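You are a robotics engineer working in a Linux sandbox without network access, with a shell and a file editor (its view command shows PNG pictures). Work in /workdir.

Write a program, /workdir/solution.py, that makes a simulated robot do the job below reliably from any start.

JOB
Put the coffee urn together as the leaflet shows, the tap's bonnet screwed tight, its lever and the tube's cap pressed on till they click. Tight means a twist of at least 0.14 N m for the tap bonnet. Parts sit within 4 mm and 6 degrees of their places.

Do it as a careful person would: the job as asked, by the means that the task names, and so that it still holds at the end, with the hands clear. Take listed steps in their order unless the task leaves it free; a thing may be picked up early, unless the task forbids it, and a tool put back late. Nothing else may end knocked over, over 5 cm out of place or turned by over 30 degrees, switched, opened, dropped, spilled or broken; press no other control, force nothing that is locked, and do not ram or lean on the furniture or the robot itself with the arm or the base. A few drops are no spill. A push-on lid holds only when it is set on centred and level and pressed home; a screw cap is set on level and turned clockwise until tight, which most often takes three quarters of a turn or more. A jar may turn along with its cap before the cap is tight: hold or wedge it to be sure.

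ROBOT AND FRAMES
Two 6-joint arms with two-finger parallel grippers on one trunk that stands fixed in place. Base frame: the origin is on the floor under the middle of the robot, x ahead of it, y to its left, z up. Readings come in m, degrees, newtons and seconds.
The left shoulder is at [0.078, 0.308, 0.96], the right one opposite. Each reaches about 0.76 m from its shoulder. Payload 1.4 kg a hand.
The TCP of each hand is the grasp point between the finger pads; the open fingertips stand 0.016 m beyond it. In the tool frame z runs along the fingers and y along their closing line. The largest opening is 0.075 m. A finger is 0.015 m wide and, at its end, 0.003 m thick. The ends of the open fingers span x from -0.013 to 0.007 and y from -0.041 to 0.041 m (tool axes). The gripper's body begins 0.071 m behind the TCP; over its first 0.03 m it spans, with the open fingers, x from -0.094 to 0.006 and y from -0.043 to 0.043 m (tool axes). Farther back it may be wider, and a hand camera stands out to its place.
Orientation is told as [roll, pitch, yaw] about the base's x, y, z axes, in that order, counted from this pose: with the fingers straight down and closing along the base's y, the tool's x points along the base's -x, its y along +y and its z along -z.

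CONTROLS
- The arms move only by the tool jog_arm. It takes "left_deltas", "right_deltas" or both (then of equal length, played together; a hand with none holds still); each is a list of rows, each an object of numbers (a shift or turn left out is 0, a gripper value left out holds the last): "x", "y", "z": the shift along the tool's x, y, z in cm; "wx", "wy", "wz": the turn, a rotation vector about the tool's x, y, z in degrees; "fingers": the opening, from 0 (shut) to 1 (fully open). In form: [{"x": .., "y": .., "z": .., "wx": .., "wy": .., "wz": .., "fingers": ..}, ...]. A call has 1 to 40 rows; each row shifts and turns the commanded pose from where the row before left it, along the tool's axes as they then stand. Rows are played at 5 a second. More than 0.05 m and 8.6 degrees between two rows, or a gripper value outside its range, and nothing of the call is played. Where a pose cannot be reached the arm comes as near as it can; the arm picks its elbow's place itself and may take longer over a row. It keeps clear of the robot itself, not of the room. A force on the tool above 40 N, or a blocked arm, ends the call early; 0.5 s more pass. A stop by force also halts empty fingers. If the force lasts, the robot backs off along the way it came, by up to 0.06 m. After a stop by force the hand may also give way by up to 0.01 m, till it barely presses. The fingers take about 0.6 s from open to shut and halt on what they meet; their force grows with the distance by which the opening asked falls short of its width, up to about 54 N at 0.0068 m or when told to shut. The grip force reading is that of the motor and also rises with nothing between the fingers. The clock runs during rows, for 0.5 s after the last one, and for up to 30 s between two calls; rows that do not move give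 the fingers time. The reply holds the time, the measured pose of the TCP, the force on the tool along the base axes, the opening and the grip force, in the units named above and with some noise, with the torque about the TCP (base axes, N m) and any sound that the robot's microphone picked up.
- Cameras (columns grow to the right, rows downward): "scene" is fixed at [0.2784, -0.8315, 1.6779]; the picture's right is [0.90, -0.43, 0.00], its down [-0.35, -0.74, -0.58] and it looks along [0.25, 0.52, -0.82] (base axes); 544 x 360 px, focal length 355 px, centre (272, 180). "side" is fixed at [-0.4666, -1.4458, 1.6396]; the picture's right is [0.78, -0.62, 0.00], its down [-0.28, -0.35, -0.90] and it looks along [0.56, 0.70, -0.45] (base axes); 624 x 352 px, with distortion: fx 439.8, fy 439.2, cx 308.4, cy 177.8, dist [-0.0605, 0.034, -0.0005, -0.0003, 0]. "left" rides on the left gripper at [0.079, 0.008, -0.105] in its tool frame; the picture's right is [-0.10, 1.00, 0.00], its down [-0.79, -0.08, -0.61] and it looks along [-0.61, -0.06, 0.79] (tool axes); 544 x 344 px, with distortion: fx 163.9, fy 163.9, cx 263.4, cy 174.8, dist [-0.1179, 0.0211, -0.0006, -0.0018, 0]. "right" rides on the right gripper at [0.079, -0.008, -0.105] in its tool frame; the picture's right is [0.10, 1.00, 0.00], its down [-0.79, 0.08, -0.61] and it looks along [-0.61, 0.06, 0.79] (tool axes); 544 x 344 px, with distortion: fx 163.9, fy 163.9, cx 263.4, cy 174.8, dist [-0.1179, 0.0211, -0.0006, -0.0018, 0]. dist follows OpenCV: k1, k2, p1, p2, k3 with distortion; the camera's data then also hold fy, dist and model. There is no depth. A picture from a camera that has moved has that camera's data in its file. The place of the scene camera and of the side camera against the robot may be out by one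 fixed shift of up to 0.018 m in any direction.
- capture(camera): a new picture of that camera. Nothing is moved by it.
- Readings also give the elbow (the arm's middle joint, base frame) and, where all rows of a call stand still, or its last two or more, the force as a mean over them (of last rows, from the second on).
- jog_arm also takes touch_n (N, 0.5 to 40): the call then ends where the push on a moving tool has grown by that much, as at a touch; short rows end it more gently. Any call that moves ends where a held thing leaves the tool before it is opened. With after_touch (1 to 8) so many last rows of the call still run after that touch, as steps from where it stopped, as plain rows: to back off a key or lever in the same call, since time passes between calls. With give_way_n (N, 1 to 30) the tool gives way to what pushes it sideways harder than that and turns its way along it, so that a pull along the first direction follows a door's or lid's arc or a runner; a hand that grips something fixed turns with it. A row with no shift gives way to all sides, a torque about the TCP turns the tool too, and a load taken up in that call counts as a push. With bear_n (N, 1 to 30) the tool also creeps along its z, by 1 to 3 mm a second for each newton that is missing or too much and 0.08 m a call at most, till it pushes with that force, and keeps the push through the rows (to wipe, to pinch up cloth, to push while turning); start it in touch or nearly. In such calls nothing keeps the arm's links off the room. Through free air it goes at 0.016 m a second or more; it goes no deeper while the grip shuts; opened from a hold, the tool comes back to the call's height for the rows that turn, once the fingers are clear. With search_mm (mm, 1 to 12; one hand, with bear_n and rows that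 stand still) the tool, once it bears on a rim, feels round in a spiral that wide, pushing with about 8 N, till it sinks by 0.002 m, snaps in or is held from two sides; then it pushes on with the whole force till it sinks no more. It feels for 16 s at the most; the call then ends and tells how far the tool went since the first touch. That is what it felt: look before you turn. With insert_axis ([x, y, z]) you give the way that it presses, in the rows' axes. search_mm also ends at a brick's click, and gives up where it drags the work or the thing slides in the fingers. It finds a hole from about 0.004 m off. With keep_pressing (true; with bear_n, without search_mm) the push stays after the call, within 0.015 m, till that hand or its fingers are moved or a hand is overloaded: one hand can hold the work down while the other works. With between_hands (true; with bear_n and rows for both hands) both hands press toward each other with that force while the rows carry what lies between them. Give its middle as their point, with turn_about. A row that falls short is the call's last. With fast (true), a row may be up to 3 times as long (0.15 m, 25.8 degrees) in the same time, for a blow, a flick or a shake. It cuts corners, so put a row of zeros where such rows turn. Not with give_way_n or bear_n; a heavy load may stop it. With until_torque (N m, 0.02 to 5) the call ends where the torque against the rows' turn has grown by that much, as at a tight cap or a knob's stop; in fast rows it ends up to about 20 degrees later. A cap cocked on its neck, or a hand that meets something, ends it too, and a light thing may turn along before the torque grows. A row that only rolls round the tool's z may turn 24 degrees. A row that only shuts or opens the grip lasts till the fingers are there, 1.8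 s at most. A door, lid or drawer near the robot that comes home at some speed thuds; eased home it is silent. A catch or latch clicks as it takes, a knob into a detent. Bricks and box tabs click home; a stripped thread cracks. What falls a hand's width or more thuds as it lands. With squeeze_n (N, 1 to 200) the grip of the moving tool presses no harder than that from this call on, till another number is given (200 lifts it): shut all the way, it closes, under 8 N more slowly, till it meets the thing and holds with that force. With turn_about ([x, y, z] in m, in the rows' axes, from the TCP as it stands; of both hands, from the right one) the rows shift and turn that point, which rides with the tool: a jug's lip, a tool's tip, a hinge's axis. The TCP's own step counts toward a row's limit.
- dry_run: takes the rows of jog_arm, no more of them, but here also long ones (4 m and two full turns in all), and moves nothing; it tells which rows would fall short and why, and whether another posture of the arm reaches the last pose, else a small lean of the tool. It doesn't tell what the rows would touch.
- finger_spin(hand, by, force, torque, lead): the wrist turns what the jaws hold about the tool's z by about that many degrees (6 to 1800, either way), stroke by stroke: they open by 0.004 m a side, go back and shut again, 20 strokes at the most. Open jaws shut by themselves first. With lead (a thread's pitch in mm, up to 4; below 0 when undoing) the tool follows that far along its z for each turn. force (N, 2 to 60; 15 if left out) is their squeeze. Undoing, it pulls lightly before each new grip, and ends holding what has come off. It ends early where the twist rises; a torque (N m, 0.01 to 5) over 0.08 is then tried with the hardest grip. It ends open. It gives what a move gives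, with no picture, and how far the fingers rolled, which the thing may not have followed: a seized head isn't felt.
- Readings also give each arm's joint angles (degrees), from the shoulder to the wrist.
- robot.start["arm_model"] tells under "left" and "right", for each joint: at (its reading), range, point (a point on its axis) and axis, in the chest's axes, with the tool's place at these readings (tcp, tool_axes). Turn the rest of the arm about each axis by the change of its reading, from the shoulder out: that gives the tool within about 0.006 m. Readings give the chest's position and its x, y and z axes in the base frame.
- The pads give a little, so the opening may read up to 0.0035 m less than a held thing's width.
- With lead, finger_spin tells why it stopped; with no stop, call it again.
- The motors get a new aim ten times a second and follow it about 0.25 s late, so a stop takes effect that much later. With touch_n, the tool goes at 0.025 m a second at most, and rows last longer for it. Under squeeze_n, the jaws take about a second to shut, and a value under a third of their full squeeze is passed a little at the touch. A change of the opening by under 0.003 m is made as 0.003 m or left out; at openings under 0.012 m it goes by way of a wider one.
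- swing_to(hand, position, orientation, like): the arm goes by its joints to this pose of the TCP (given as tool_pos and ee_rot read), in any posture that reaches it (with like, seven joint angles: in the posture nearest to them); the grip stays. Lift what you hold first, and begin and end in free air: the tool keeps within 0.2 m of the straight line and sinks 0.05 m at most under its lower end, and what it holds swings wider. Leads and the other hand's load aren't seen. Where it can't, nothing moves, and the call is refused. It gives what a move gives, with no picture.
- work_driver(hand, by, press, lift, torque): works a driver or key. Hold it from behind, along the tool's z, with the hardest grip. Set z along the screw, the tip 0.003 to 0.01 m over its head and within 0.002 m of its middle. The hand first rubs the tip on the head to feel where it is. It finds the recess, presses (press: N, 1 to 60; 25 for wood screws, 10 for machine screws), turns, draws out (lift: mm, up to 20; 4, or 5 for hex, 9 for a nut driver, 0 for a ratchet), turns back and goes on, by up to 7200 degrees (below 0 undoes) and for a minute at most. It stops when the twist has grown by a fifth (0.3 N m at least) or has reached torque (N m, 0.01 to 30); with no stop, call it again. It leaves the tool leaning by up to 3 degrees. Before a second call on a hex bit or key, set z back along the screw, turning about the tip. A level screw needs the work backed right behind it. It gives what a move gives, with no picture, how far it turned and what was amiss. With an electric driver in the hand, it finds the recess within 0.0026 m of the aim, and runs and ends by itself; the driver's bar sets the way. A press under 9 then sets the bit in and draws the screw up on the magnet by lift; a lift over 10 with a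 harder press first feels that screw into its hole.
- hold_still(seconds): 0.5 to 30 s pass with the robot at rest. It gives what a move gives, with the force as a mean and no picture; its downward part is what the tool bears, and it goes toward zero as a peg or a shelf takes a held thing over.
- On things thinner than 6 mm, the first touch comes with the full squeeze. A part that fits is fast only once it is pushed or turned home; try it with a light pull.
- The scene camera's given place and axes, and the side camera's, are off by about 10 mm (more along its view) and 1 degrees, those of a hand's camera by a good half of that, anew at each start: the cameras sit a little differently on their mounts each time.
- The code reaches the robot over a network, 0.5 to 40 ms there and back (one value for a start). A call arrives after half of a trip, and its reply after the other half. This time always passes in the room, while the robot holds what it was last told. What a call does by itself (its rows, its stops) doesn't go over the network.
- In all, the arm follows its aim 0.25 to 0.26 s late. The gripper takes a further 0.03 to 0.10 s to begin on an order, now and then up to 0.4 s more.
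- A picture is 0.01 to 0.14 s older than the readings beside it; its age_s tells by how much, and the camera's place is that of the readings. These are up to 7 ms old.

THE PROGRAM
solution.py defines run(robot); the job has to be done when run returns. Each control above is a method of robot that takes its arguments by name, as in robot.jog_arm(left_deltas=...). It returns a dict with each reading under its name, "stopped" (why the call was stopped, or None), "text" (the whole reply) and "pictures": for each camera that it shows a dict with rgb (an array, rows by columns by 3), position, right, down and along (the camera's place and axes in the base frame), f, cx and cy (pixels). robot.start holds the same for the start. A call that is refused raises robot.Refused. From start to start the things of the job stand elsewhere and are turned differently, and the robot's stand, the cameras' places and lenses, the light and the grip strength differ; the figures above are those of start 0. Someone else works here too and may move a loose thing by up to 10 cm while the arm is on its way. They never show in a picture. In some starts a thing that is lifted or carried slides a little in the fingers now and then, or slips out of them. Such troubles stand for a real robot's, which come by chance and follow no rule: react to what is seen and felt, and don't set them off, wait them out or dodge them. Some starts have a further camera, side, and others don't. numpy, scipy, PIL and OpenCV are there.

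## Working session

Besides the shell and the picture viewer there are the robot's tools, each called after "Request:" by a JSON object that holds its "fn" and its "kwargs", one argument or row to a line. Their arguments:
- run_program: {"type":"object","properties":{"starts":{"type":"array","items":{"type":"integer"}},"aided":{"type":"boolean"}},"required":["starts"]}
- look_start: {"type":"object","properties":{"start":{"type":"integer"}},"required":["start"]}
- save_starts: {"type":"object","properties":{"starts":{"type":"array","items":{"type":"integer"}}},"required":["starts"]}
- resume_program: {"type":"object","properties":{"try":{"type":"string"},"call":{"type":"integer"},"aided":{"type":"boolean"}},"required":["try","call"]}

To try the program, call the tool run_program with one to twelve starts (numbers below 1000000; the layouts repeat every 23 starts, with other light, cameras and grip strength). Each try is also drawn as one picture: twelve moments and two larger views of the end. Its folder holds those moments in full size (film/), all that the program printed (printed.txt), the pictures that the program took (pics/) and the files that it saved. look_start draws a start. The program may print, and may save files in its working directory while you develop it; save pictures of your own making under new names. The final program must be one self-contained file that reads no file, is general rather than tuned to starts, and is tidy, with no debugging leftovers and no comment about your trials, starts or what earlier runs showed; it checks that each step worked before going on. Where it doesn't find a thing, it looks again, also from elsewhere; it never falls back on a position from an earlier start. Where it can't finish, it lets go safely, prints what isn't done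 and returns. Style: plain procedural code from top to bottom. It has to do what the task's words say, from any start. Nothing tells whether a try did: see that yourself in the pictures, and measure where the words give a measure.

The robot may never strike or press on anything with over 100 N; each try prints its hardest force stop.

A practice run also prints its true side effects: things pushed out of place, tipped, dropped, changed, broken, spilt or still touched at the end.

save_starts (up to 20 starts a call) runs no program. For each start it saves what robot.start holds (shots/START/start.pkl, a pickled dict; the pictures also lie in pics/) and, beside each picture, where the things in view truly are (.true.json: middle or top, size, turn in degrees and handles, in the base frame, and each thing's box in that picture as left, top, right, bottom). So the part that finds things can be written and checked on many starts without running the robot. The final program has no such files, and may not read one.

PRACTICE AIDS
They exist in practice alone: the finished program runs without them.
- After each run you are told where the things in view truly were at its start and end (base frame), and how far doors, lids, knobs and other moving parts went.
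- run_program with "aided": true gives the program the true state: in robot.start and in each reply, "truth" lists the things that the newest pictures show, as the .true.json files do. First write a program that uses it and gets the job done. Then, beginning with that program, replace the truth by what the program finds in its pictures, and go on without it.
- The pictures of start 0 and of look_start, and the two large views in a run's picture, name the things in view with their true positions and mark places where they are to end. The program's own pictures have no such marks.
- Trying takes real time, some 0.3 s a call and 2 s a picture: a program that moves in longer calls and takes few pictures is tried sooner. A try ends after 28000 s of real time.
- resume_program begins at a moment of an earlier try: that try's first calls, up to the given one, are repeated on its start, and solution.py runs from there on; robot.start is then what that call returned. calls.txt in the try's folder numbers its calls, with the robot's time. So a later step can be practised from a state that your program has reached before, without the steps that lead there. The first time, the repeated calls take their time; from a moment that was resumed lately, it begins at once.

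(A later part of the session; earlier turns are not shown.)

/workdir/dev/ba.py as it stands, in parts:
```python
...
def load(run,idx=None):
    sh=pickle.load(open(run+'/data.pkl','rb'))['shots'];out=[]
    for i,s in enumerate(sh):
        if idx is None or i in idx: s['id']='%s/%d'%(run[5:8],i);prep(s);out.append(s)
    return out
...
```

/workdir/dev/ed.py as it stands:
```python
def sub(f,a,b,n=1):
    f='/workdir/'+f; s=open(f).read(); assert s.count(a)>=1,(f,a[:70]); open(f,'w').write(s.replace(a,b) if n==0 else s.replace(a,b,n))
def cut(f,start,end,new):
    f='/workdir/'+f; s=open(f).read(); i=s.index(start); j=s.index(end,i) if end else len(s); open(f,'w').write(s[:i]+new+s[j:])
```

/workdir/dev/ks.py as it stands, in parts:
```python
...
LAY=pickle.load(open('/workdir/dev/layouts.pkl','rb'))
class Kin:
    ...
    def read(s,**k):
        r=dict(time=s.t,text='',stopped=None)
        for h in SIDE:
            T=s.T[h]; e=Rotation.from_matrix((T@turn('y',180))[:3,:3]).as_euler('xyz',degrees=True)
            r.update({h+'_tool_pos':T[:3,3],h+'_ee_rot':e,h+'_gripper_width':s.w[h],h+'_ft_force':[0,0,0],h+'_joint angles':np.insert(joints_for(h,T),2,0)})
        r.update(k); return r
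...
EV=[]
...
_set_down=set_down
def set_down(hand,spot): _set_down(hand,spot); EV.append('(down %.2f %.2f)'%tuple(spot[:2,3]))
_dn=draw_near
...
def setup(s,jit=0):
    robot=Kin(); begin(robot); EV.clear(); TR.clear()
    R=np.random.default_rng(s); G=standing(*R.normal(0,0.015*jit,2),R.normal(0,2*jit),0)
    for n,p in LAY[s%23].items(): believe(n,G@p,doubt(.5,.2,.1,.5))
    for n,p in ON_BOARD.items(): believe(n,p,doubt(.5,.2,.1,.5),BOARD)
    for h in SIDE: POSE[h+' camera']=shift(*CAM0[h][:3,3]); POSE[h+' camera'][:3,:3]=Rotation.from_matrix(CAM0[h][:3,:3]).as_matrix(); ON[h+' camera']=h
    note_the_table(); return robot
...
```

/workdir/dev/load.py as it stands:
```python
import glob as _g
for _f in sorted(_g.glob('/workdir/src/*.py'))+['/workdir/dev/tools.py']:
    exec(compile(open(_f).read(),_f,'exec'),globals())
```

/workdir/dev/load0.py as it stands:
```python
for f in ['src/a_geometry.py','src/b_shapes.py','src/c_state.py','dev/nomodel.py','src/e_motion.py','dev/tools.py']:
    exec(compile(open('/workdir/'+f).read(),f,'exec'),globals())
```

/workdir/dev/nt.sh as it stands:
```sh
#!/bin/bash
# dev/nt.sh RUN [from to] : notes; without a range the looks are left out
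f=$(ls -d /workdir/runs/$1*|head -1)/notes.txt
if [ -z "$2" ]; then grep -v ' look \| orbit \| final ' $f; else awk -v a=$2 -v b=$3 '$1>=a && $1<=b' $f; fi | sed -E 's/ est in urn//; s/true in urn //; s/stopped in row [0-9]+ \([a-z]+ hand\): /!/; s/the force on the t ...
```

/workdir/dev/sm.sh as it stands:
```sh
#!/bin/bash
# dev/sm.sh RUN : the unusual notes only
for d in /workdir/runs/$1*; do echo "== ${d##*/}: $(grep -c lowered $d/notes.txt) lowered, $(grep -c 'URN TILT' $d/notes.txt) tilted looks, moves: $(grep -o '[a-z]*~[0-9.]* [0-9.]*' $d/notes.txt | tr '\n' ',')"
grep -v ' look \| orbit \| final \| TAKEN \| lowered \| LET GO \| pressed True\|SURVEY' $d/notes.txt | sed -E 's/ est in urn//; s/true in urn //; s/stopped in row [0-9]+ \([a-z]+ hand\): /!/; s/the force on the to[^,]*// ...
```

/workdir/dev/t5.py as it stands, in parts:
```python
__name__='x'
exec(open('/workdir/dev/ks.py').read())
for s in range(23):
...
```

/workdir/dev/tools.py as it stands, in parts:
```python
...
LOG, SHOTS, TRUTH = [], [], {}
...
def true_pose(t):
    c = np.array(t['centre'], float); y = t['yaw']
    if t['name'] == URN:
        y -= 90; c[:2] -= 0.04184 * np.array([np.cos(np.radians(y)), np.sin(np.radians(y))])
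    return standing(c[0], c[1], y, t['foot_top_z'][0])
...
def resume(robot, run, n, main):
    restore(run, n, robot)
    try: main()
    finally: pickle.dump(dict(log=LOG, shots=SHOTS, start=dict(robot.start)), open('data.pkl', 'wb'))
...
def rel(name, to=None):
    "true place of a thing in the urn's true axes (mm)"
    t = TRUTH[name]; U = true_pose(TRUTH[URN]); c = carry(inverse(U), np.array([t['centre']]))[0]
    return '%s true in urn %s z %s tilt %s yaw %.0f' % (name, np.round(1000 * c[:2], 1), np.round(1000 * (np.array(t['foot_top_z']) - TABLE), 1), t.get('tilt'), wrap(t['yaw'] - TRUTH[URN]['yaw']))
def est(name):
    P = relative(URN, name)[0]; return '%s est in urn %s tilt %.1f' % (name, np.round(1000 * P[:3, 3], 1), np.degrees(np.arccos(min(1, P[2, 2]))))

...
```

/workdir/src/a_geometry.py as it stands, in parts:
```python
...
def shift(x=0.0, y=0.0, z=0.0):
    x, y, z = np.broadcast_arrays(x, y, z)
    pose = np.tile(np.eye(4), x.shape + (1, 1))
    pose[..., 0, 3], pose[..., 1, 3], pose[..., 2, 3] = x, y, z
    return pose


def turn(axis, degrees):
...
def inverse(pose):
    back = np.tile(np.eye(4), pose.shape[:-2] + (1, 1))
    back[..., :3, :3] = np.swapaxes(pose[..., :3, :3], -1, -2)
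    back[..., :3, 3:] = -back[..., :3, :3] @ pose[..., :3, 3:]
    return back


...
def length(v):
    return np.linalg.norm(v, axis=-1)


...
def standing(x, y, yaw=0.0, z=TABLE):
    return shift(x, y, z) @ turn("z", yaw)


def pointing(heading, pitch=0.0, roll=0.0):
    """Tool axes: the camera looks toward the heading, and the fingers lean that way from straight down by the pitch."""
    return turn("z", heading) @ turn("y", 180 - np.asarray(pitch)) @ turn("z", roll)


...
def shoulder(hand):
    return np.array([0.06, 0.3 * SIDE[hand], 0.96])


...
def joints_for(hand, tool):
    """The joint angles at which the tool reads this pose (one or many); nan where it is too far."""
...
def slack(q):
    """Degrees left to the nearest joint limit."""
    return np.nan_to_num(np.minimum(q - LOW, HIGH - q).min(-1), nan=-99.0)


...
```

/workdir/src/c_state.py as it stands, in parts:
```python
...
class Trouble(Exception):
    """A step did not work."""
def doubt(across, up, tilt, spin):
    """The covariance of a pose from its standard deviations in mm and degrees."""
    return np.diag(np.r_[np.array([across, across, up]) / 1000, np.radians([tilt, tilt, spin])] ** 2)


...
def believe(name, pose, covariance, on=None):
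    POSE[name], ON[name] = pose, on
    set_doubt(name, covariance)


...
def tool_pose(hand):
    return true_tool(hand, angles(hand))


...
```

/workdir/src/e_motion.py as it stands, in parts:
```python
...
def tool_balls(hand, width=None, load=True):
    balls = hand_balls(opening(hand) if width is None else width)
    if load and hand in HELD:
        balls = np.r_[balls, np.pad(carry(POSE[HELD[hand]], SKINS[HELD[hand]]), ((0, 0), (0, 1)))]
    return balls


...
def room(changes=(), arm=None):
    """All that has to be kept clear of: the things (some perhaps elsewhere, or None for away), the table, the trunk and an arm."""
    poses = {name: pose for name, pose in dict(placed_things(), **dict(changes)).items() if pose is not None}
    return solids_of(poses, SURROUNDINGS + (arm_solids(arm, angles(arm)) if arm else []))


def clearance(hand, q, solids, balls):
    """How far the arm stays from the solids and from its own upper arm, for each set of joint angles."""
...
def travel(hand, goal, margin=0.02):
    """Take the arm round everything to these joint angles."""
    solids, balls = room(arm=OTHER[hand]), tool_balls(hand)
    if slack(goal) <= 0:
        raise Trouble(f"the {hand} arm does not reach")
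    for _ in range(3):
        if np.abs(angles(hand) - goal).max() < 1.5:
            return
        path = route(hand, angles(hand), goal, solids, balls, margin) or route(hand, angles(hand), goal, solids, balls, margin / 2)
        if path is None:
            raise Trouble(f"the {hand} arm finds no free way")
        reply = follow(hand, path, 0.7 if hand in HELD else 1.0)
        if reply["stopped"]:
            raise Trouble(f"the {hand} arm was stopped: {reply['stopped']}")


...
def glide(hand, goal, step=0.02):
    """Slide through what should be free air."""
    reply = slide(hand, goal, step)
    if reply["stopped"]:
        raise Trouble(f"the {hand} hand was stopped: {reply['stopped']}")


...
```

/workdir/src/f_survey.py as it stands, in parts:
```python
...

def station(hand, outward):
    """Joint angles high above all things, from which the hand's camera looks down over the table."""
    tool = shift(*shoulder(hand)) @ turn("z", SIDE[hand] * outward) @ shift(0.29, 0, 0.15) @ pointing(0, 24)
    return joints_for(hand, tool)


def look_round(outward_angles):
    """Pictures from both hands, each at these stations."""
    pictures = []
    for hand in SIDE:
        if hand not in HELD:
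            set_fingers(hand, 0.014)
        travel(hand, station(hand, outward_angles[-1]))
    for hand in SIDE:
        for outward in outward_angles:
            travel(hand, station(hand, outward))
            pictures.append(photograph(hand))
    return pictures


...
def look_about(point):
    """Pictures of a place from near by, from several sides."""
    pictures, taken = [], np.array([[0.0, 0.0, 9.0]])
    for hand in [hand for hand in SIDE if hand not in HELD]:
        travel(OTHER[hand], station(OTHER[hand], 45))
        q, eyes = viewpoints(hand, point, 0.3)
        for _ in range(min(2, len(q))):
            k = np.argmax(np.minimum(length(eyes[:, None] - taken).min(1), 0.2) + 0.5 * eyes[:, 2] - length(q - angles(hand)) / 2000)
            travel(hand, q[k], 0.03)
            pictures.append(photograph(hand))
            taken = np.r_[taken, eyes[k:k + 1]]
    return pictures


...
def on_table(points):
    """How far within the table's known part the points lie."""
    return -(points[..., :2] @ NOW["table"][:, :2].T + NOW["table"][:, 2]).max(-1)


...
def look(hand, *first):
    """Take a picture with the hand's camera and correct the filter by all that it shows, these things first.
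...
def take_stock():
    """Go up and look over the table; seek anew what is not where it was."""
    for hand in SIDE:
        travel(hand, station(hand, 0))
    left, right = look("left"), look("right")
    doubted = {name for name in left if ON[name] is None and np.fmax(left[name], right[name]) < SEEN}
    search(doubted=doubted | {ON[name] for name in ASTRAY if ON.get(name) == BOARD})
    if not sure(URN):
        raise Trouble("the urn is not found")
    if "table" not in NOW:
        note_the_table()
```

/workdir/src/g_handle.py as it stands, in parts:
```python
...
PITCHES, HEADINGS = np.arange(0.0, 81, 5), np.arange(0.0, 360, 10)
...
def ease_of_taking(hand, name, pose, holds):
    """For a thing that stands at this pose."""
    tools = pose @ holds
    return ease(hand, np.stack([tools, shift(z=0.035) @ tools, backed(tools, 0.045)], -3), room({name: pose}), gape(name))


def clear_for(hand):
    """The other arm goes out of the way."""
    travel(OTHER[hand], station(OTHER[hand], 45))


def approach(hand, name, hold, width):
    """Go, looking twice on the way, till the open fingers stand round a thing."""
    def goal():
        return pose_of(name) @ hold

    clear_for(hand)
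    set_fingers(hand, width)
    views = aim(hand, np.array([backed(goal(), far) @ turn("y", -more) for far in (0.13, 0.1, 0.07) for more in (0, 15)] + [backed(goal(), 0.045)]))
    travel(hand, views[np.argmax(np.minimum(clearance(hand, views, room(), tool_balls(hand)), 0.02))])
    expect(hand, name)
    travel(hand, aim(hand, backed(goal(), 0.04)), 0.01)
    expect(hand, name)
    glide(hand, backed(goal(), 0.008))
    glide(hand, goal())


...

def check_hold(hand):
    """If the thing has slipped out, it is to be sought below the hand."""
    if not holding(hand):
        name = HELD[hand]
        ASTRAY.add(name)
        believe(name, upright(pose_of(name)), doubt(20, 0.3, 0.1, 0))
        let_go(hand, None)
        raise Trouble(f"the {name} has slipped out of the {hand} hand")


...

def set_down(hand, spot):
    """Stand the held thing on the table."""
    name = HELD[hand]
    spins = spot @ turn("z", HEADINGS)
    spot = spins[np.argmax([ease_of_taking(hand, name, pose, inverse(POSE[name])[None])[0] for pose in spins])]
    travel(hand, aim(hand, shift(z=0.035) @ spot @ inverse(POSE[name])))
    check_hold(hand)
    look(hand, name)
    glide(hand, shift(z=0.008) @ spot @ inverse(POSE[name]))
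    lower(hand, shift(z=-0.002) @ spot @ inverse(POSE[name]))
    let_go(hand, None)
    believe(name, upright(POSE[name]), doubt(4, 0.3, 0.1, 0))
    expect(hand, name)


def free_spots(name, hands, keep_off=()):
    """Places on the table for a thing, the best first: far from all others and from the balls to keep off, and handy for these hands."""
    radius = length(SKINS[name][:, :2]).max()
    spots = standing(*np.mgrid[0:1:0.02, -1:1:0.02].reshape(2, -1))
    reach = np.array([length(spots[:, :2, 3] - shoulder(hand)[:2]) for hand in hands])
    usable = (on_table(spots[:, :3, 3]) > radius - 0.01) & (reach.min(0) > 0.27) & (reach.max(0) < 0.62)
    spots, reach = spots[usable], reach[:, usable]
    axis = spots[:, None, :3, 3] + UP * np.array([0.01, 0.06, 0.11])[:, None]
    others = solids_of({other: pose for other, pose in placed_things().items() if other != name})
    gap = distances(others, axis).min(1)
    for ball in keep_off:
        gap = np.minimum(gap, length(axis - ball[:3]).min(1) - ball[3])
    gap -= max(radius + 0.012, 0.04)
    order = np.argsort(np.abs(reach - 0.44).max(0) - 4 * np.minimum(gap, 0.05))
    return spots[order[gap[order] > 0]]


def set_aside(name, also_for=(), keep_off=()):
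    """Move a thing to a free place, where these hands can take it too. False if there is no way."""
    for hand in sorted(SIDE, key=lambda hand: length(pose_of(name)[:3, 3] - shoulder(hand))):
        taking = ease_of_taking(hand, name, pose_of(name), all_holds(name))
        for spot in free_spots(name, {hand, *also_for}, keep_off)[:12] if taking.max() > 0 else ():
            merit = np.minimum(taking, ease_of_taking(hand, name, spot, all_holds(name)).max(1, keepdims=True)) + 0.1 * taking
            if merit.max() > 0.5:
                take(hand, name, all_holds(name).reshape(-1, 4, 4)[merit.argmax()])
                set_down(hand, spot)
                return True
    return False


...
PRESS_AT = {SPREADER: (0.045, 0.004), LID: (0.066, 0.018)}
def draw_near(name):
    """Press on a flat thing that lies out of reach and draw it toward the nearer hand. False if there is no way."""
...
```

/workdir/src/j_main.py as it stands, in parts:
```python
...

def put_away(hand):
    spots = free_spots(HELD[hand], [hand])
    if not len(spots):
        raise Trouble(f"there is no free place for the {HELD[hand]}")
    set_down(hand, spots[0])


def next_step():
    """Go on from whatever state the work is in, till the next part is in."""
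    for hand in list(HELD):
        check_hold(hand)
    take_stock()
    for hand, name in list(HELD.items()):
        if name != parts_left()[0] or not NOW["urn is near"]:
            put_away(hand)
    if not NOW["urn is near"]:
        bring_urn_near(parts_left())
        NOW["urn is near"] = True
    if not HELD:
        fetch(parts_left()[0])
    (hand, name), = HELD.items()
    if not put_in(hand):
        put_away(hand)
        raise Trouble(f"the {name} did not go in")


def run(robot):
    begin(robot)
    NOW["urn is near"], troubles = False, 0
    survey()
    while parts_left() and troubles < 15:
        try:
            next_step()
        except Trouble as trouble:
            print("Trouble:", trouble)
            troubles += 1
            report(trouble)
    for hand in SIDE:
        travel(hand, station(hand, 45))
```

```bash
cd /workdir && W=200 dev/sm.sh 032 | grep -v "HAULED\|FIND" | awk '/^==/{n=0} {n++; if(n<=7) print}' | cut -c1-260
```

```text
== 032_start0: 13 lowered, 0 tilted looks, moves: urn~0.48 0.69,urn~0.71 0.77,urn~0.66 0.72,lever~0.78 0.94,urn~0.70 0.78,lever~0.75 0.85,urn~0.76 0.77,urn~0.77 0.83,urn~0.79 0.82,lid~0.60 0.68,urn~0.83 0.88,urn~0.64 0.70,urn~0.67 0.71,urn~0.64 0.91,
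489 708s END [] real 1216
== 032_start1: 15 lowered, 0 tilted looks, moves: spring~0.73 0.87,spring~0.60 0.87,urn~0.86 0.91,bonnet~0.78 0.90,bonnet~0.62 0.70,urn~0.66 0.72,bonnet~0.64 0.70,lever~0.85 0.97,plate~0.71 0.79,plate~0.39 0.98,
540 750s TROUBLE the right hand was stopped: !the held thing left the tool; the commanded pose is now the measured one ['fetch', 'take', 'glide'] ['F [-0.3, -0.1, -0.2] w 44.8 stopped in row 4 (right 
542 752s TROUBLE the stem has slipped out of the right hand ['check_hold'] ['F [-0.1, -0.1, 0.5] w 44.8 ', 'F [0.0, 0.0, -0.4] w 25.8 '] [('stem', [0.6, -0.173, 0.835], 0, 32.0)]
690 940s END [] real 1514
== 032_start13: 13 lowered, 0 tilted looks, moves: urn~0.65 0.74,spring~0.62 0.77,urn~0.83 0.85,bonnet~0.28 0.71,urn~0.86 0.88,urn~0.84 0.89,urn~0.65 0.73,lever~0.60 0.80,lever~0.68 0.91,lever~0.83 0.95,tube~0.62 0.68,tube~0.66 0.74,urn~0.70 0.74,urn~0.69 0.74
247 391s TROUBLE the urn is not where it was ['put_in', 'offer', 'lose'] ['F [3.6, 4.7, 0.9] w 19.9 ', 'F [0.3, -0.3, -0.3] w 14.0 '] [('urn', [0.521, 0.488, 0.87], 0, -154.0)]
271 434s TROUBLE the lever has slipped out of the left hand ['put_away', 'set_down', 'check_hold'] ['F [0.0, 0.8, -0.7] w 35.8 ', 'F [-0.3, 0.4, 0.1] w 14.0 '] [('lever', [0.197, 0.716, 0.766], 0, -10
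536 769s END [] real 1344
== 032_start2: 19 lowered, 0 tilted looks, moves: spring~0.71 0.82,spring~0.36 0.73,urn~0.70 0.74,lever~0.71 0.80,urn~0.51 0.83,lever~0.71 0.81,urn~0.78 0.89,tube~0.63 0.81,tube~0.85 0.87,tube~0.82 0.88,tube~0.87 0.88,tube~0.32 0.87,urn~0.64 0.98,tube~0.15 0.8
390 621s TROUBLE the right arm does not reach ['put_away', 'set_down', 'travel'] ['F [-0.4, 0.7, 0.4] w 35.0 ', 'F [-0.9, 0.3, -1.1] w 10.9 '] []
578 877s END [] real 1561
== 032_start22: 19 lowered, 0 tilted looks, moves: urn~0.84 0.85,bonnet~0.70 0.76,bonnet~0.83 0.94,lever~0.80 1.00,urn~0.68 0.79,lever~0.60 0.70,urn~0.85 0.89,urn~0.62 0.78,urn~0.78 0.85,urn~0.86 0.90,urn~0.75 0.81,lid~0.62 0.64,urn~0.84 0.86,lid~0.14 0.65,urn
481 678s TROUBLE the urn lid is not where it was ['fetch', 'draw_near', 'expect', 'lose'] ['F [2.1, -0.6, -1.1] w 13.9 ', 'F [-0.5, 0.3, 0.4] w 47.3 '] [('urn lid', [0.777, 0.219, 0.764], 0, -23.0)]
519 730s TROUBLE the urn lid is not where it was ['fetch', 'draw_near', 'expect', 'lose'] ['F [1.4, 0.2, -0.5] w 13.9 ', 'F [-0.1, -0.9, 0.9] w 14.2 '] [('urn lid', [0.767, 0.221, 0.764], 0, -23.0)]
599 822s END [] real 1432
== 032_start4: 20 lowered, 0 tilted looks, moves: urn~0.50 0.65,spring~0.73 0.87,urn~0.87 0.89,bonnet~0.59 0.69,lever~0.74 0.89,lever~0.75 0.95,cap~0.00 0.96,urn~0.62 0.65,urn~0.72 0.79,urn~0.54 0.66,urn~0.56 0.63,urn~0.59 0.64,urn~0.68 0.71,urn~0.65 0.68,urn~
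402 606s pressed False tube cap [57.5 104.8 234. ] tilt 5.4 | [64.3 102.8] z [231. 274.] tilt 30 yaw -70 F [-4.4, -3.5, 4.5] w 28.5 
457 645s TROUBLE the right arm was stopped: !, 'set_down', 'travel'] ['F [1.0, 0.1, 0.9] w 27.8 stopped in row 11 (right hand): the force on the t ', 'F [2.9, 3.6, 6.6] w 28.5 stopped in row 11 (right
469 663s TROUBLE the tube cap did not go in [] ['F [-1.3, 0.5, -1.0] w 27.8 ', 'F [-0.5, 0.3, 0.1] w 45.4 '] []
646 882s END [] real 1533
== 032_start5: 14 lowered, 0 tilted looks, moves: urn~0.73 0.80,spring~0.80 0.89,spring~0.33 1.00,spring~0.78 0.89,spring~0.33 1.00,spring~0.50 0.62,urn~0.86 0.87,urn~0.70 0.75,bonnet~0.54 0.69,bonnet~0.80 0.95,lever~0.61 0.89,cap~0.82 0.94,urn~0.58 0.66,baske
40 85s TROUBLE the stem is not where it was ['bring_urn_near', 'set_aside', 'set_down', 'expect', 'lose'] ['F [-0.2, 1.2, -1.7] w 25.9 ', 'F [-1.0, 0.1, -1.4] w 14.4 '] [('stem', [0.442, 0.466, 0.835]
602 851s END [] real 1416
== 032_start6: 21 lowered, 0 tilted looks, moves: spring~0.46 0.92,bonnet~0.76 0.85,bonnet~0.54 0.82,lever~0.71 0.95,lever~0.71 0.79,lever~0.68 0.78,urn~0.65 0.73,
390 593s TROUBLE the right hand was stopped: !the held thing left the tool; the commanded pose is now the measured one ['fetch', 'take', 'glide'] ['F [-0.4, -0.7, -1.3] w 35.0 stopped in row 4 (right 
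392 595s TROUBLE the stem has slipped out of the right hand ['check_hold'] ['F [-1.0, -0.4, 0.3] w 35.0 ', 'F [0.8, -0.7, -1.2] w 26.0 '] [('stem', [0.447, -0.232, 0.835], 0, -170.0)]
424 639s TROUBLE the right hand was stopped: !the held thing left the tool; the commanded pose is now the measured one ['fetch', 'take', 'glide'] ['F [-0.6, -0.2, -0.2] w 13.8 stopped in row 4 (right 
426 642s TROUBLE the stem has slipped out of the right hand ['check_hold'] ['F [-0.4, -0.8, -0.3] w 13.8 ', 'F [-0.3, 0.7, -0.8] w 26.0 '] [('stem', [0.446, -0.233, 0.835], 0, -171.0)]
556 814s TROUBLE the urn lid is not where it was ['fetch', 'draw_near', 'expect', 'lose'] ['F [0.3, -0.3, -0.6] w 13.8 ', 'F [-0.1, 0.1, -0.4] w 47.6 '] [('urn lid', [0.659, 0.297, 0.764], 0, -86.0)]
595 866s TROUBLE the urn lid is not where it was ['fetch', 'draw_near', 'expect', 'lose'] ['F [1.5, -0.3, 0.1] w 13.8 ', 'F [0.1, -1.4, 1.2] w 13.6 '] [('urn lid', [0.652, 0.302, 0.764], 0, -86.0)]
== 032_start7: 15 lowered, 0 tilted looks, moves: spring~0.71 0.81,urn~0.76 0.81,urn~0.80 0.86,spring~0.88 1.00,urn~0.73 0.83,spring~0.80 1.00,spring~0.70 0.80,urn~0.80 0.84,spring~0.80 0.90,spring~0.70 1.00,spring~0.50 1.00,spring~0.73 1.00,urn~0.74 0.84,urn~
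168 244s TROUBLE the left arm was stopped: !the arm was blocked; the commanded pose is now the measured one ['put_away', 'set_down', 'travel'] ['F [2.3, -1.2, -0.3] w 15.9 stopped in row 22 (left hand
174 256s TROUBLE the left arm was stopped: !, 'set_down', 'travel'] ['F [-0.9, 0.7, -0.5] w 15.9 stopped in row 15 (left hand): the force on the to ', 'F [-0.5, -1.3, -0.9] w 14.5 stopped in row 15 (l
178 263s TROUBLE the left arm was stopped: !the arm was blocked (forearm on something outside); the commanded pose is now the measured one ['put_away', 'set_down', 'travel'] ['F [1.4, -0.8, 0.3] w 15.
182 271s TROUBLE the left arm was stopped: !the arm was blocked (forearm on something outside); the commanded pose is now the measured one ['put_away', 'set_down', 'travel'] ['F [1.7, -1.0, 0.0] w 15.
186 279s TROUBLE the left arm was stopped: !the arm was blocked (forearm on something outside); the commanded pose is now the measured one ['put_away', 'set_down', 'travel'] ['F [1.1, 2.1, 1.1] w 15.9
190 286s TROUBLE the left arm was stopped: !the arm was blocked; the commanded pose is now the measured one ['put_away', 'set_down', 'travel'] ['F [1.4, -1.2, 1.6] w 15.9 stopped in row 16 (left hand)
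== 032_start9: 13 lowered, 0 tilted looks, moves: urn~0.70 0.80,urn~0.68 0.80,spring~0.55 1.00,bonnet~0.33 0.76,urn~0.52 0.84,urn~0.69 0.77,basket~0.84 0.93,urn~0.55 0.65,plate~0.87 0.93,lid~0.63 0.72,urn~0.78 0.89,
367 572s TROUBLE the basket is not where it was ['fetch', 'take', 'approach', 'expect', 'lose'] ['F [0.7, 0.4, 0.8] w 26.0 ', 'F [-2.0, 0.0, 0.3] w 33.8 '] [('basket', [0.606, -0.46, 0.775], 0, -74.0)
502 742s END [] real 1286
```

```bash
cd /workdir && W=190 dev/nt.sh 032_start2 | awk '$1>=300 && $1<=430'; echo; W=190 dev/nt.sh 032_start4 | awk '$1>=370 && $1<=510'; echo; W=190 dev/nt.sh 032_start22 | awk '$1>=460'; echo;  W=190 dev/nt.sh 032_start13 232 248
```

```text
301 486s lowered left -0.6  lever [165.6 0. 123.9] tilt 0.2 | [165.6 -0.7] z [125. 177.] tilt 1 yaw 0 F [1.5, 1.5, 2.4] w 19.9 
306 491s pressed True  lever [162.9 1.5 121.2] tilt 0.4 | [164.9 0. ] z [121. 173.] tilt 1 yaw 0 F [-0.9, 3.7, 5.7] w 19.9 
308 494s LET GO  lever [162.9 1.5 121.2] tilt 0.4 | [164.9 -1.4] z [121. 173.] tilt 0 yaw 0
324 516s TAKEN right pitch 60  tube [-16.2 -187.5 35.8] tilt 0.5 | [-16.8 -188.8] z [35. 211.] tilt 1 yaw -54 F [0.1, 0.0, -1.5] w 10.9 
335 539s lowered left 6.8  tube [71.7 100.5 97.8] tilt 0.3 | [73. 97.6] z [96. 272.] tilt 3 yaw -66 F [-1.8, 0.1, 0.6] w 10.9 !
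347 563s lowered left 5.6  tube [70.1 99.2 96.7] tilt 0.4 | [71.5 99. ] z [95. 271.] tilt 2 yaw -66 F [-2.2, -0.4, 1.0] w 10.9 !
357 584s lowered left 5.3  tube [70.4 98.5 96.4] tilt 0.4 | [70.8 98.3] z [95. 270.] tilt 2 yaw -65 F [-1.1, -1.1, -0.1] w 10.9 !
368 599s lowered left 156.5  tube [51.3 109.4 248.8] tilt 4.3 | [63.1 103.2] z [246. 421.] tilt 3 yaw -64 F [-1.9, -1.1, -1.0] w 10.9 !
378 609s lowered left 156.4  tube [35. 113.6 251. ] tilt 8.7 | [53.9 101.1] z [247. 423.] tilt 2 yaw -64 F [-1.6, 0.6, -1.4] w 10.9 !
388 619s lowered left 155.6  tube [37.5 114.5 250.8] tilt 10.0 | [57.4 103.2] z [247. 422.] tilt 1 yaw -64 F [-1.5, -1.0, -1.9] w 10.9 !
390 621s TROUBLE the right arm does not reach ['put_away', 'set_down', 'travel'] ['F [-0.4, 0.7, 0.4] w 35.0 ', 'F [-0.9, 0.3, -1.1] w 10.9 '] []
407 652s lowered left 6.1  tube [67.8 101.7 97.2] tilt 0.9 | [72.2 98.3] z [96. 272.] tilt 4 yaw -65 F [-1.6, -0.6, 0.2] w 10.9 !
417 672s lowered left 0.9  tube [69.5 99.6 92. ] tilt 0.6 | [69.4 99.7] z [92. 267.] tilt 0 yaw -64 F [-3.0, -1.7, 2.1] w 10.9 
420 675s LET GO  tube [69. 100.8 92.8] tilt 0.4 | [68.7 99. ] z [83. 258.] tilt 0 yaw -64

377 578s TAKEN right pitch 40 tube cap [-305. -16.5 35.1] tilt 0.5 | [-305.9 -14.1] z [32. 57.] tilt 0 yaw -72 F [-0.1, 0.3, -1.3] w 29.1 
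391 595s lowered left 7.7 tube cap [70.4 100.6 252.7] tilt 0.0 | [69.3 101. ] z [252. 277.] tilt 1 yaw -65 F [0.1, -1.5, -0.4] w 29.1 !
402 606s pressed False tube cap [57.5 104.8 234. ] tilt 5.4 | [64.3 102.8] z [231. 274.] tilt 30 yaw -70 F [-4.4, -3.5, 4.5] w 28.5 
413 615s lowered left 16.4 tube cap [60.2 107.3 265.1] tilt 17.6 | [58. 109.6] z [255. 297.] tilt 27 yaw -71 F [-1.9, -2.2, -0.3] w 28.5 
423 621s lowered left 18.3 tube cap [59.3 109.8 268. ] tilt 20.1 | [53.9 112.5] z [258. 299.] tilt 26 yaw -71 F [-0.1, -1.7, -0.8] w 28.5 
433 627s lowered left 14.1 tube cap [54.5 113.4 263.8] tilt 20.0 | [50.8 115.4] z [255. 296.] tilt 25 yaw -72 F [-1.0, -1.7, -1.1] w 28.5 
444 634s lowered left 12.8 tube cap [51.3 114.8 262.6] tilt 20.2 | [45.7 118.2] z [254. 294.] tilt 24 yaw -72 F [-2.3, -1.3, -0.4] w 28.5 
454 640s lowered left 10.2 tube cap [48.3 117. 260. ] tilt 20.3 | [42.6 121.1] z [252. 292.] tilt 23 yaw -72 F [-2.1, -2.2, -0.8] w 28.5 
457 645s TROUBLE the right arm was stopped: !
466 661s lowered left 0.9 tube cap [-151.4 92.1 -0.3] tilt 0.4 | [-150.6 94.3] z [0. 26.] tilt 2 yaw 168 F [-1.3, -0.6, 2.0] w 28.5 
468 663s LET GO tube cap [-151.4 92.1 -0.3] tilt 0.4 | [-151.6 94.3] z [0. 25.] tilt 0 yaw 168
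469 663s TROUBLE the tube cap did not go in [] ['F [-1.3, 0.5, -1.0] w 27.8 ', 'F [-0.5, 0.3, 0.1] w 45.4 '] []
483 681s TAKEN left pitch 30 tube cap [-151. 93.7 33.3] tilt 0.0 | [-151.6 94.3] z [32. 57.] tilt 0 yaw 168 F [0.7, 0.4, -0.6] w 29.1 
493 695s lowered left -0.4 tube cap [71.9 100.2 244.6] tilt 0.1 | [70.4 100.1] z [243. 269.] tilt 1 yaw -165 F [1.3, -1.0, 1.3] w 28.8 
500 702s pressed True tube cap [72.1 100.4 238.7] tilt 0.5 | [70.4 99.1] z [238. 263.] tilt 1 yaw -165 F [-0.7, -1.5, -1.6] w 28.8 
502 704s LET GO tube cap [72.1 100.4 238.7] tilt 0.5 | [70.4 100.1] z [238. 263.] tilt 0 yaw -165

473 668s lowered left 7.6 F [6.7, -0.7, 0.1] w 13.9 !
481 678s TROUBLE the   is not where it was ['fetch', 'draw_near', 'expect', 'lose'] ['F [2.1, -0.6, -1.1] w 13.9 ', 'F [-0.5, 0.3, 0.4] w 47.3 '] [(' ', [0.777, 0.219, 0.764], 0, -23.0)]
502 708s FIND   [0.6997 0.2281] -> (array([0.7864, 0.2203, 0.74 ]), 0) true (array([0.777, 0.219, 0.74 ]), -23, 0)
511 720s lowered left 6.4 F [-2.6, 0.4, -0.8] w 13.9 !
519 730s TROUBLE the   is not where it was ['fetch', 'draw_near', 'expect', 'lose'] ['F [1.4, 0.2, -0.5] w 13.9 ', 'F [-0.1, -0.9, 0.9] w 14.2 '] [(' ', [0.767, 0.221, 0.764], 0, -23.0)]
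540 759s FIND   [0.6741 0.2324] -> (array([0.7769, 0.2216, 0.74 ]), 0) true (array([0.767, 0.221, 0.74 ]), -23, 0)
550 772s TAKEN left pitch 60   [-186.9 -307.8 26.6] tilt 1.7 | [-186.2 -294.6] z [16. 74.] tilt 2 yaw 71 F [-6.2, 0.6, -3.0] w 35.1 
585 806s lowered left 3.7   [3.8 -3.3 255.6] tilt 1.7 | [4. -3.6] z [251. 311.] tilt 4 yaw 49 F [1.6, -1.5, 1.5] w 34.8 !
594 814s lowered left 1.2   [-1.3 -0.5 253.2] tilt 0.6 | [-0.2 -0.9] z [254. 302.] tilt 0 yaw 49 F [0.7, -0.7, -1.8] w 34.8 
597 817s LET GO   [-0.8 -1.4 253.5] tilt 0.4 | [-0.2 -0.9] z [251. 299.] tilt 0 yaw 49
599 822s END [] real 1432

233 374s look left lever 0.73/67/0 board 1.00/70/0 !tube 0.38/214/2 cap 0.98/50/1 lid 1.00/45/0 
238 379s look left lever 0.96/25/0 board 0.98/52/1 !tube 0.44/227/2 cap 1.00/50/0 lid 1.00/42/0 | held err [11.6 -2.8 0.4] tilt est 0.2 true 0
238 379s TAKEN left pitch 10  lever [194.5 342.2 55.2] tilt 0.4 | [194.5 342.7] z [57. 109.] tilt 0 yaw 103 F [1.0, 0.3, -1.6] w 19.9 
240 384s look left urn~0.65 0.73/177/4 lever 0.88/25/1 bonnet 0.79/34/1 lid 1.00/107/21 | held err [10.4 -3.3 -1.5] tilt est 10.2 true 10
242 387s look left lever 1.00/25/1 !urn 0.23/98/2 !bonnet 0.26/53/1 !lid 0.12/114/0 | held err [-1.2 -5.5 -1.6] tilt est 0.2 true 1
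244 388s look left lever 1.00/24/0 !urn 0.17/83/2 !bonnet 0.20/46/7 !lid 0.13/115/0 | held err [0.5 -4.4 -3. ] tilt est 0.8 true 2
246 390s look left lever 1.00/24/0 !urn 0.25/76/3 !bonnet 0.33/46/8 !lid 0.17/115/5 | held err [2.8 -5.1 -2.2] tilt est 0.1 true 1
247 391s TROUBLE the  urn is not where it was ['put_in', 'offer', 'lose'] ['F [3.6, 4.7, 0.9] w 19.9 ', 'F [0.3, -0.3, -0.3] w 14.0 '] [(' urn', [0.521, 0.488, 0.87], 0, -154.0)]
```

```bash
cd /workdir && for p in "tap spring" "tap bonnet" "tap lever" "sight tube" "tube cap" "pump stem" "coffee basket" "spreader plate" "urn lid"; do echo -n "$p: "; cat runs/0{28,29,30,32}_*/notes.txt | grep "lowered left [-0-9.]* $p est" | awk '{printf "%s%s ", $5, (/stopped/?"!":"")}'; echo; done; cat runs/0{30,32}_*/notes.txt | grep "pressed" | sed -E 's/ est in urn//; s/true in urn //; s/ +/ /g; s/w [0-9.]+.*//' | cut -d' ' -f4- | cut -c1-130
```

```text
tap spring: -0.2 0.4 1.5 1.2 0.4 1.0 -0.1 -2.2 -0.5 -0.4 0.3 -1.4 0.8 4.7 9.7! 19.6! 2.1 -1.5 12.5! 10.1! 10.3! 10.4! 9.1! 8.9! -1.5 0.5 
tap bonnet: 2.4! 1.3 1.9 12.5! 1.5! 0.6! 1.3 1.5 0.9 1.6! 1.6! 1.4 1.3 2.7 10.7! 0.5 1.5! 10.2! 1.3 0.6 2.0 2.0! 0.4 12.6! 13.3! 11.8! 12.0! 10.8! 10.5! 0.6 10.9! 1.1 
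tap lever: 0.6 6.5! 1.0 -0.4 -0.6 6.5! -0.3 4.0! -0.9 -0.6 3.0! 8.3! 7.8! 8.1! 8.2! 2.2 -0.6 -0.6 -1.3 5.5 
sight tube: -0.2 155.1! 152.5! 1.4 0.5 0.1 -1.4 -2.6 0.4 0.9 6.8! 5.6! 5.3! 156.5! 156.4! 155.6! 6.1! 0.9 0.3 -0.3 0.1 -0.6 0.1 
tube cap: 0.7 3.3! 2.9! 2.5! 1.7 2.3! 1.6 2.6! 14.6! 0.1 1.9 -1.2 1.6 0.9 -0.3 -0.2 2.6! 0.0 1.2 1.4 7.7! 16.4 18.3 14.1 12.8 10.2 0.9 -0.4 0.8 1.2 -0.0 
pump stem: -0.2 -1.3 -1.2 0.5 2.4! 0.6 -0.1 -0.7 0.1 0.6 -0.8 2.7! -0.3 -1.1 1.5 
coffee basket: 0.3 -1.2 -1.4 0.8 -0.5 -1.0 0.2 -0.3 1.3 1.4 -0.4 0.3 52.6! 73.9! -1.9 
spreader plate: -1.2 4.3! 1.0 1.2 1.3 5.7! -0.5 4.7! -2.0 3.9 0.5 0.3 -0.5 5.9! 0.6 -1.0! -0.8! 1.4 
urn lid: 1.3 0.7 -1.7! 0.2! 4.9 -1.2! -0.4 -0.5! -1.1 3.7! 1.2 -0.1 -0.8 2.1! 0.7 
True tap lever [164. 2.1 122.3] tilt 0.4 | [165.3 0.9] z [121. 173.] tilt 1 ya
True tube cap [ 71.7 99.7 238.2] tilt 0.4 | [70.1 99. ] z [238. 263.] tilt 0 ya
True tap lever [162.8 -0.6 120.8] tilt 1.2 | [166.3 0.2] z [120. 174.] tilt 3 ya
True tube cap [ 74.8 99.4 236.8] tilt 1.7 | [70.8 99.2] z [236. 265.] tilt 5 yaw -57 F [-2.7, -1.7, 5.2] 
True tap lever [166.8 1. 121.4] tilt 0.0 | [164.9 -1.4] z [121. 173.] tilt 0 ya
True tube cap [ 71.3 100.6 238.4] tilt 0.6 | [71. 98.6] z [238. 263.] tilt 1 ya
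True tap lever [165.2 -0.3 119.3] tilt 0.2 | [164.1 0.8] z [121. 173.] tilt 1 yaw -179 F [0.8, 0.1, 7.5] 
True tube cap [ 71.4 100. 237.5] tilt 0.6 | [70. 99.] z [238. 263.] tilt 1 ya
True tap lever [164.9 -0.1 118.3] tilt 0.9 | [164.8 -1. ] z [120. 173.] tilt 2 ya
True tube cap [ 72.6 99.8 236.7] tilt 1.2 | [70.4 99.6] z [238. 263.] tilt 0 yaw -1 F [0.6, -1.0, 8.9] 
True tap lever [162.9 1.5 121.2] tilt 0.4 | [164.9 0. ] z [121. 173.] tilt 1 ya
True tube cap [ 72.1 101.5 237.5] tilt 0.5 | [69.4 99.7] z [238. 263.] tilt 1 ya
True tap lever [161.2 3.9 120. ] tilt 1.3 | [164. 1.5] z [121. 174.] tilt 2 ya
True tube cap [ 72.3 99.6 238.4] tilt 0.7 | [71. 99.3] z [238. 263.] tilt 1 yaw -167 F [-2.6, -0.6, 6.2] 
True tap lever [165.6 -4.4 117.1] tilt 0.4 | [163.9 0.3] z [121. 173.] tilt 0 ya
False tube cap [ 57.5 104.8 234. ] tilt 5.4 | [ 64.3 102.8] z [231. 274.] tilt 30 yaw -70 F [-4.4, -3.5, 4.5] 
True tube cap [ 72.1 100.4 238.7] tilt 0.5 | [70.4 99.1] z [238. 263.] tilt 1 yaw -165 F [-0.7, -1.5, -1.6] 
True tap lever [165.4 -2.4 119.4] tilt 0.4 | [164.8 -0.7] z [121. 174.] tilt 3 yaw -180 F [-1.5, 0.4, 3.9] 
True tube cap [ 71. 99.2 238.2] tilt 1.1 | [69. 99.2] z [237. 264.] tilt 3 ya
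True tap lever [162.1 1.9 120.6] tilt 2.1 | [165. -2.] z [121. 174.] tilt 1 yaw -1 F [-4.4, 0.0, 2.8] 
True tube cap [ 70.8 100.3 238.2] tilt 0.9 | [70.4 98.4] z [238. 263.] tilt 1 yaw -102 F [-5.2, -0.1, 3.2] 
True tap lever [163.2 0.9 121.3] tilt 0.4 | [164. 1.5] z [121. 173.] tilt 1 ya
True tube cap [ 71.7 100.4 238.2] tilt 0.8 | [69.7 99.6] z [238. 263.] tilt 1 ya
```

```bash
cd /workdir && cp -r src /tmp/src_032 && cat > /tmp/e.py <<'E'
exec(open('/workdir/dev/ed.py').read())
sub('src/e_motion.py','''    if slack(goal) <= 0:
        raise Trouble(f"the {hand} arm does not reach")
''','''    if clearance(hand, goal, solids, balls)[0] < 0:
        raise Trouble(f"the {hand} arm has no room where it is to go")
''')
sub('src/f_survey.py','''def station(hand, outward):
    """Joint angles high above all things, from which the hand's camera looks down over the table."""
    tool = shift(*shoulder(hand)) @ turn("z", SIDE[hand] * outward) @ shift(0.29, 0, 0.15) @ pointing(0, 24)
    return joints_for(hand, tool)
''','''def station(hand, outward):
    """Joint angles high above all things, from which the hand's camera looks down over the table."""
    tool = shift(*shoulder(hand)) @ turn("z", SIDE[hand] * outward) @ shift(0.29, 0, 0.15) @ pointing(0, 24)
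    return joints_for(hand, tool)


def park(hand, outward):
    """Go to this station, or to the nearest one that has room for the hand's load."""
    q = station(hand, outward + np.array([0, 15, -15, 30, -30, 45, -45, 60, 75]))
    travel(hand, q[np.argmax(np.minimum(clearance(hand, q, room(arm=OTHER[hand]), tool_balls(hand)), 0.03))])
''')
sub('src/f_survey.py','travel(hand, station(hand, outward_angles[-1]))','park(hand, outward_angles[-1])')
sub('src/f_survey.py','travel(hand, station(hand, outward))','park(hand, outward)')
sub('src/f_survey.py','travel(OTHER[hand], station(OTHER[hand], 45))','park(OTHER[hand], 45)')
sub('src/f_survey.py','travel(hand, station(hand, 0))','park(hand, 0)')
cut('src/g_handle.py','def clear_for(hand):','def approach(','')
sub('src/g_handle.py','clear_for(hand)','park(OTHER[hand], 45)')
sub('src/h_put.py','clear_for(hand)','park(OTHER[hand], 45)')
sub('src/j_main.py','travel(hand, station(hand, 45))','park(hand, 45)')
cut('src/g_handle.py','def set_down(hand, spot):','    check_hold(hand)\n    look(hand, name)\n    glide(hand, shift(z=0.008)','''def set_down(hand, spots):
    """Stand the held thing on the first of these spots that suits the hold."""
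    name = HELD[hand]
    for spot in spots[:60]:
        merit = ease_of_taking(hand, name, spot, turn("z", HEADINGS) @ inverse(POSE[name]))
        if merit.max() > 0.5:
            break
    else:
        raise Trouble(f"there is no free place for the {name}")
    spot = spot @ turn("z", HEADINGS[merit.argmax()])
    travel(hand, aim(hand, shift(z=0.035) @ spot @ inverse(POSE[name])))
''')
sub('src/g_handle.py','usable = (on_table(spots[:, :3, 3]) > radius - 0.01)','usable = (on_table(spots[:, :3, 3]) > min(radius - 0.01, 0.045))')
sub('src/g_handle.py','''        for spot in free_spots(name, {hand, *also_for}, keep_off)[:12] if taking.max() > 0 else ():
''','''        spots = free_spots(name, {hand, *also_for}, keep_off)
        for k, spot in enumerate(spots[:12] if taking.max() > 0 else ()):
''')
sub('src/g_handle.py','set_down(hand, spot)\n','set_down(hand, spots[k:])\n')
cut('src/j_main.py','def put_away(hand):','def next_step','''def put_away(hand):
    set_down(hand, free_spots(HELD[hand], [hand]))


''')
sub('dev/ks.py',"def set_down(hand,spot): _set_down(hand,spot); EV.append('(down %.2f %.2f)'%tuple(spot[:2,3]))","def set_down(hand,spot): n=HELD[hand]; _set_down(hand,spot); EV.append('(down %.2f %.2f)'%tuple(POSE[n][:2,3]))")
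E
python3 /tmp/e.py && cat > solution.py <<'E'
exec(open('/workdir/dev/load.py').read())
def main():
    _jog = jog
    def loud(hand, rows, **k):
        r = _jog(hand, rows, **k); print('   ', len(rows), tool_pose(hand)[:3, 3], r[hand + '_ft_force'], TRUTH[LID]['centre'], TRUTH[LID].get('tilt'), (r['stopped'] or '')[:30]); return r
    for at in ((0.03, 0.024), (0.088, 0.012), (0.05, 0.021)):
        PRESS_AT[LID] = at
        take_stock()
        print(at, TRUTH[LID]['centre'])
        globals()['jog'] = loud
        try: print(draw_near(LID))
        except Trouble as e: print(e); ASTRAY.clear(); believe(LID, true_pose(TRUTH[LID]), doubt(6, .3, .1, 0))
        globals()['jog'] = _jog
def run(robot): resume(robot, '032_start22', 17, main)
E
ls runs/032_start22 | head -5
```

```text
calls.txt
ck0034.pkl
ck0075.pkl
ck0099.pkl
ck0129.pkl
```

```bash
cd /workdir && sed -i "s/'032_start22', 17/'032_start22', 34/" solution.py
```

```text
(no output)
```

Request:
{"fn": "resume_program", "kwargs": {
  "try": "032_start22",
  "call": 34,
  "aided": true
}}

```text
start 22: the program ran to its end; ended at 135 s after 45 calls; force stops 0; side effects: none; picture: runs/033_start22/film.png
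truly, at the start (base frame, m): coffee urn middle [0.608, -0.077, 0.87], turned -82.0 degrees; tap plunger middle [0.428, 0.298, 0.789], turned -102.0 degrees; tap spring middle [0.416, 0.244, 0.77], turned -102.0 degrees; sight tube middle [0.393, 0.132, 0.831], turned -102.0 degrees; pump stem middle [0.324, -0.366, 0.835], turned 87.0 degrees; coffee basket middle [0.597, -0.332, 0.775], turned 2.0 degrees; spreader plate middle [0.465, -0.603, 0.748], turned 36.0 degrees; urn lid middle [0.798, 0.216, 0.764], turned -21.0 degrees; tap bonnet middle [0.373, -0.237, 0.749], turned 171.0 degrees; tap lever middle [0.404, 0.187, 0.788], turned -102.0 degrees; tube cap middle [0.479, -0.316, 0.752], turned 73.0 degrees; tap parts board middle [0.41, 0.215, 0.756], turned -102.0 degrees
truly, at the end (base frame, m): coffee urn middle [0.608, -0.077, 0.87], turned -82.0 degrees; tap plunger middle [0.428, 0.298, 0.789], turned -102.0 degrees; tap spring middle [0.416, 0.244, 0.77], turned -102.0 degrees; sight tube middle [0.393, 0.132, 0.831], turned -102.0 degrees; pump stem middle [0.324, -0.366, 0.835], turned 87.0 degrees; coffee basket middle [0.597, -0.332, 0.775], turned 2.0 degrees; spreader plate middle [0.465, -0.603, 0.748], turned 36.0 degrees; urn lid middle [0.788, 0.215, 0.764], turned -22.0 degrees; tap bonnet middle [0.373, -0.237, 0.749], turned 171.0 degrees; tap lever middle [0.404, 0.187, 0.788], turned -102.0 degrees; tube cap middle [0.479, -0.316, 0.752], turned 73.0 degrees; tap parts board middle [0.41, 0.215, 0.756], turned -102.0 degrees
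(0.03, 0.024) [0.798, 0.216, 0.764]
False
(0.088, 0.012) [0.798, 0.216, 0.764]
    10 [ 0.2756 -0.5145  1.1135] [-1.1, 1.2, -1.2] [0.798, 0.216, 0.764] 0 
    1 [0.3587 0.3007 1.1163] [-0.5, 0.2, -1.3] [0.798, 0.216, 0.764] 0 
    13 [0.6601 0.2333 0.8902] [0.8, -1.1, 0.3] [0.798, 0.216, 0.764] 0 
    6 [0.6952 0.2303 0.8101] [-1.6, 0.0, 0.8] [0.798, 0.216, 0.764] 0 
    3 [0.708  0.2288 0.7759] [-5.3, 0.7, 0.4] [0.798, 0.216, 0.764] 0 
    2 [0.7121 0.227  0.7744] [-4.0, 0.3, 0.3] [0.798, 0.216, 0.764] 0 
    4 [0.7139 0.2263 0.7682] [3.3, -1.5, 0.7] [0.799, 0.216, 0.764] 0 stopped in row 4 (left hand): 
    3 [0.7151 0.2285 0.7686] [3.9, -0.9, -0.8] [0.8, 0.215, 0.764] 0 stopped in row 3 (left hand): 
    2 [0.7117 0.2285 0.7638] [3.1, -1.8, 7.6] [0.8, 0.215, 0.764] 0 
    7 [0.664  0.2337 0.7556] [4.1, -1.6, 0.9] [0.788, 0.215, 0.764] 0 
    6 [0.6297 0.2379 0.7582] [1.9, 0.0, -0.4] [0.788, 0.215, 0.764] 0 
    6 [0.6059 0.2402 0.7678] [1.9, -0.9, -0.6] [0.788, 0.215, 0.764] 0 
    2 [0.6059 0.2408 0.7698] [1.9, 0.4, -2.3] [0.788, 0.215, 0.764] 0 
    2 [0.6049 0.2405 0.7687] [0.6, 0.3, -0.9] [0.788, 0.215, 0.764] 0 
    5 [0.5802 0.2433 0.8329] [1.6, -0.7, -1.6] [0.788, 0.215, 0.764] 0 
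the urn lid is not where it was
(0.05, 0.021) [0.788, 0.215, 0.764]
    10 [ 0.2718 -0.5155  1.1124] [0.6, 0.7, -0.2] [0.788, 0.215, 0.764] 0 
    1 [0.353  0.296  1.1144] [-0.3, 0.8, -1.7] [0.788, 0.215, 0.764] 0 
    14 [0.6755 0.2357 0.8978] [-2.1, 0.5, -0.1] [0.788, 0.215, 0.764] 0 
    6 [0.7166 0.2239 0.8136] [-2.5, 0.5, 0.8] [0.788, 0.215, 0.764] 0 
    3 [0.7298 0.223  0.7862] [-2.5, 0.8, 1.6] [0.788, 0.215, 0.764] 0 
    2 [0.7361 0.2234 0.7814] [-3.4, 0.4, 0.3] [0.788, 0.215, 0.764] 0 
    4 [0.7377 0.2233 0.7709] [-4.2, 0.2, 0.5] [0.788, 0.215, 0.764] 0 
    3 [0.7358 0.2237 0.7655] [-0.4, 0.0, 11.3] [0.788, 0.215, 0.764] 0 
    7 [0.6943 0.2281 0.7643] [1.2, -0.6, 8.0] [0.788, 0.215, 0.764] 0 
    6 [0.6505 0.2329 0.7561] [3.8, -0.9, 0.4] [0.788, 0.215, 0.764] 0 
    6 [0.6191 0.2373 0.7624] [1.7, -1.2, -1.0] [0.788, 0.215, 0.764] 0 
    2 [0.6283 0.2353 0.7711] [-0.5, 0.4, -0.6] [0.788, 0.215, 0.764] 0 
    2 [0.6274 0.2354 0.7684] [0.1, 0.2, 0.1] [0.788, 0.215, 0.764] 0 
    5 [0.5953 0.2378 0.8292] [2.0, 0.0, -1.0] [0.788, 0.215, 0.764] 0 
the urn lid is not where it was
```

```bash
cd /workdir && cat > /tmp/a.py <<'E'
import sys; sys.argv=['x']; __name__='k'
exec(open('/workdir/dev/ks.py').read())
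for n in (LID,SPREADER,BASKET,STEM,CAP,BONNET,BOARD):
    print(n, sorted([round(float(min(length(LAY[s][n][:2,3]-shoulder(h)[:2]) for h in SIDE)),3) for s in range(23)])[-5:], 'min', round(min([float(min(length(LAY[s][n][:2,3]-shoulder(h)[:2]) for h in SIDE)) for s in range(23)]),3))
setup(22)
for n in list(SHAPES):
    POSE.pop(n,None)
for name in (LID,SPREADER,BASKET,STEM,CAP,BONNET):
  for roll in ((0,15,30,45,60) if name==LID else (0,30)):
    best=None
    for d in np.arange(0.6,0.86,0.005):
        pose=standing(0.06+d,0.3); believe(name,pose,doubt(1,1,1,1))
        h,_,b,_=GRIPS[name]
        holds=shift(z=h/1000)@pointing(0,np.arange(40.,91,2.5),roll)@shift(0.002,0,-b/1000)
        e=ease_of_taking('left',name,pose,holds)
        if e.max()>0: best=(round(d,3),np.arange(40.,91,2.5)[e>0])
    print(name,roll,best); POSE.pop(name)
E
python3 /tmp/a.py | cut -c1-200
```

```text
urn lid [0.692, 0.697, 0.713, 0.731, 0.743] min 0.555
spreader plate [0.538, 0.545, 0.547, 0.555, 0.682] min 0.377
coffee basket [0.629, 0.634, 0.642, 0.642, 0.692] min 0.462
pump stem [0.468, 0.502, 0.506, 0.551, 0.557] min 0.272
tube cap [0.45, 0.476, 0.484, 0.489, 0.511] min 0.271
tap bonnet [0.468, 0.468, 0.484, 0.487, 0.533] min 0.287
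tap parts board [0.412, 0.422, 0.438, 0.446, 0.456] min 0.211
urn lid 0 (np.float64(0.725), array([60.]))
urn lid 15 (np.float64(0.725), array([60.]))
urn lid 30 None
urn lid 45 None
urn lid 60 None
spreader plate 0 (np.float64(0.69), array([47.5]))
spreader plate 30 None
coffee basket 0 (np.float64(0.745), array([67.5]))
coffee basket 30 (np.float64(0.735), array([62.5]))
pump stem 0 (np.float64(0.775), array([87.5, 90. ]))
pump stem 30 (np.float64(0.775), array([87.5, 90. ]))
tube cap 0 (np.float64(0.685), array([47.5]))
tube cap 30 None
tap bonnet 0 (np.float64(0.685), array([47.5]))
tap bonnet 30 None
```

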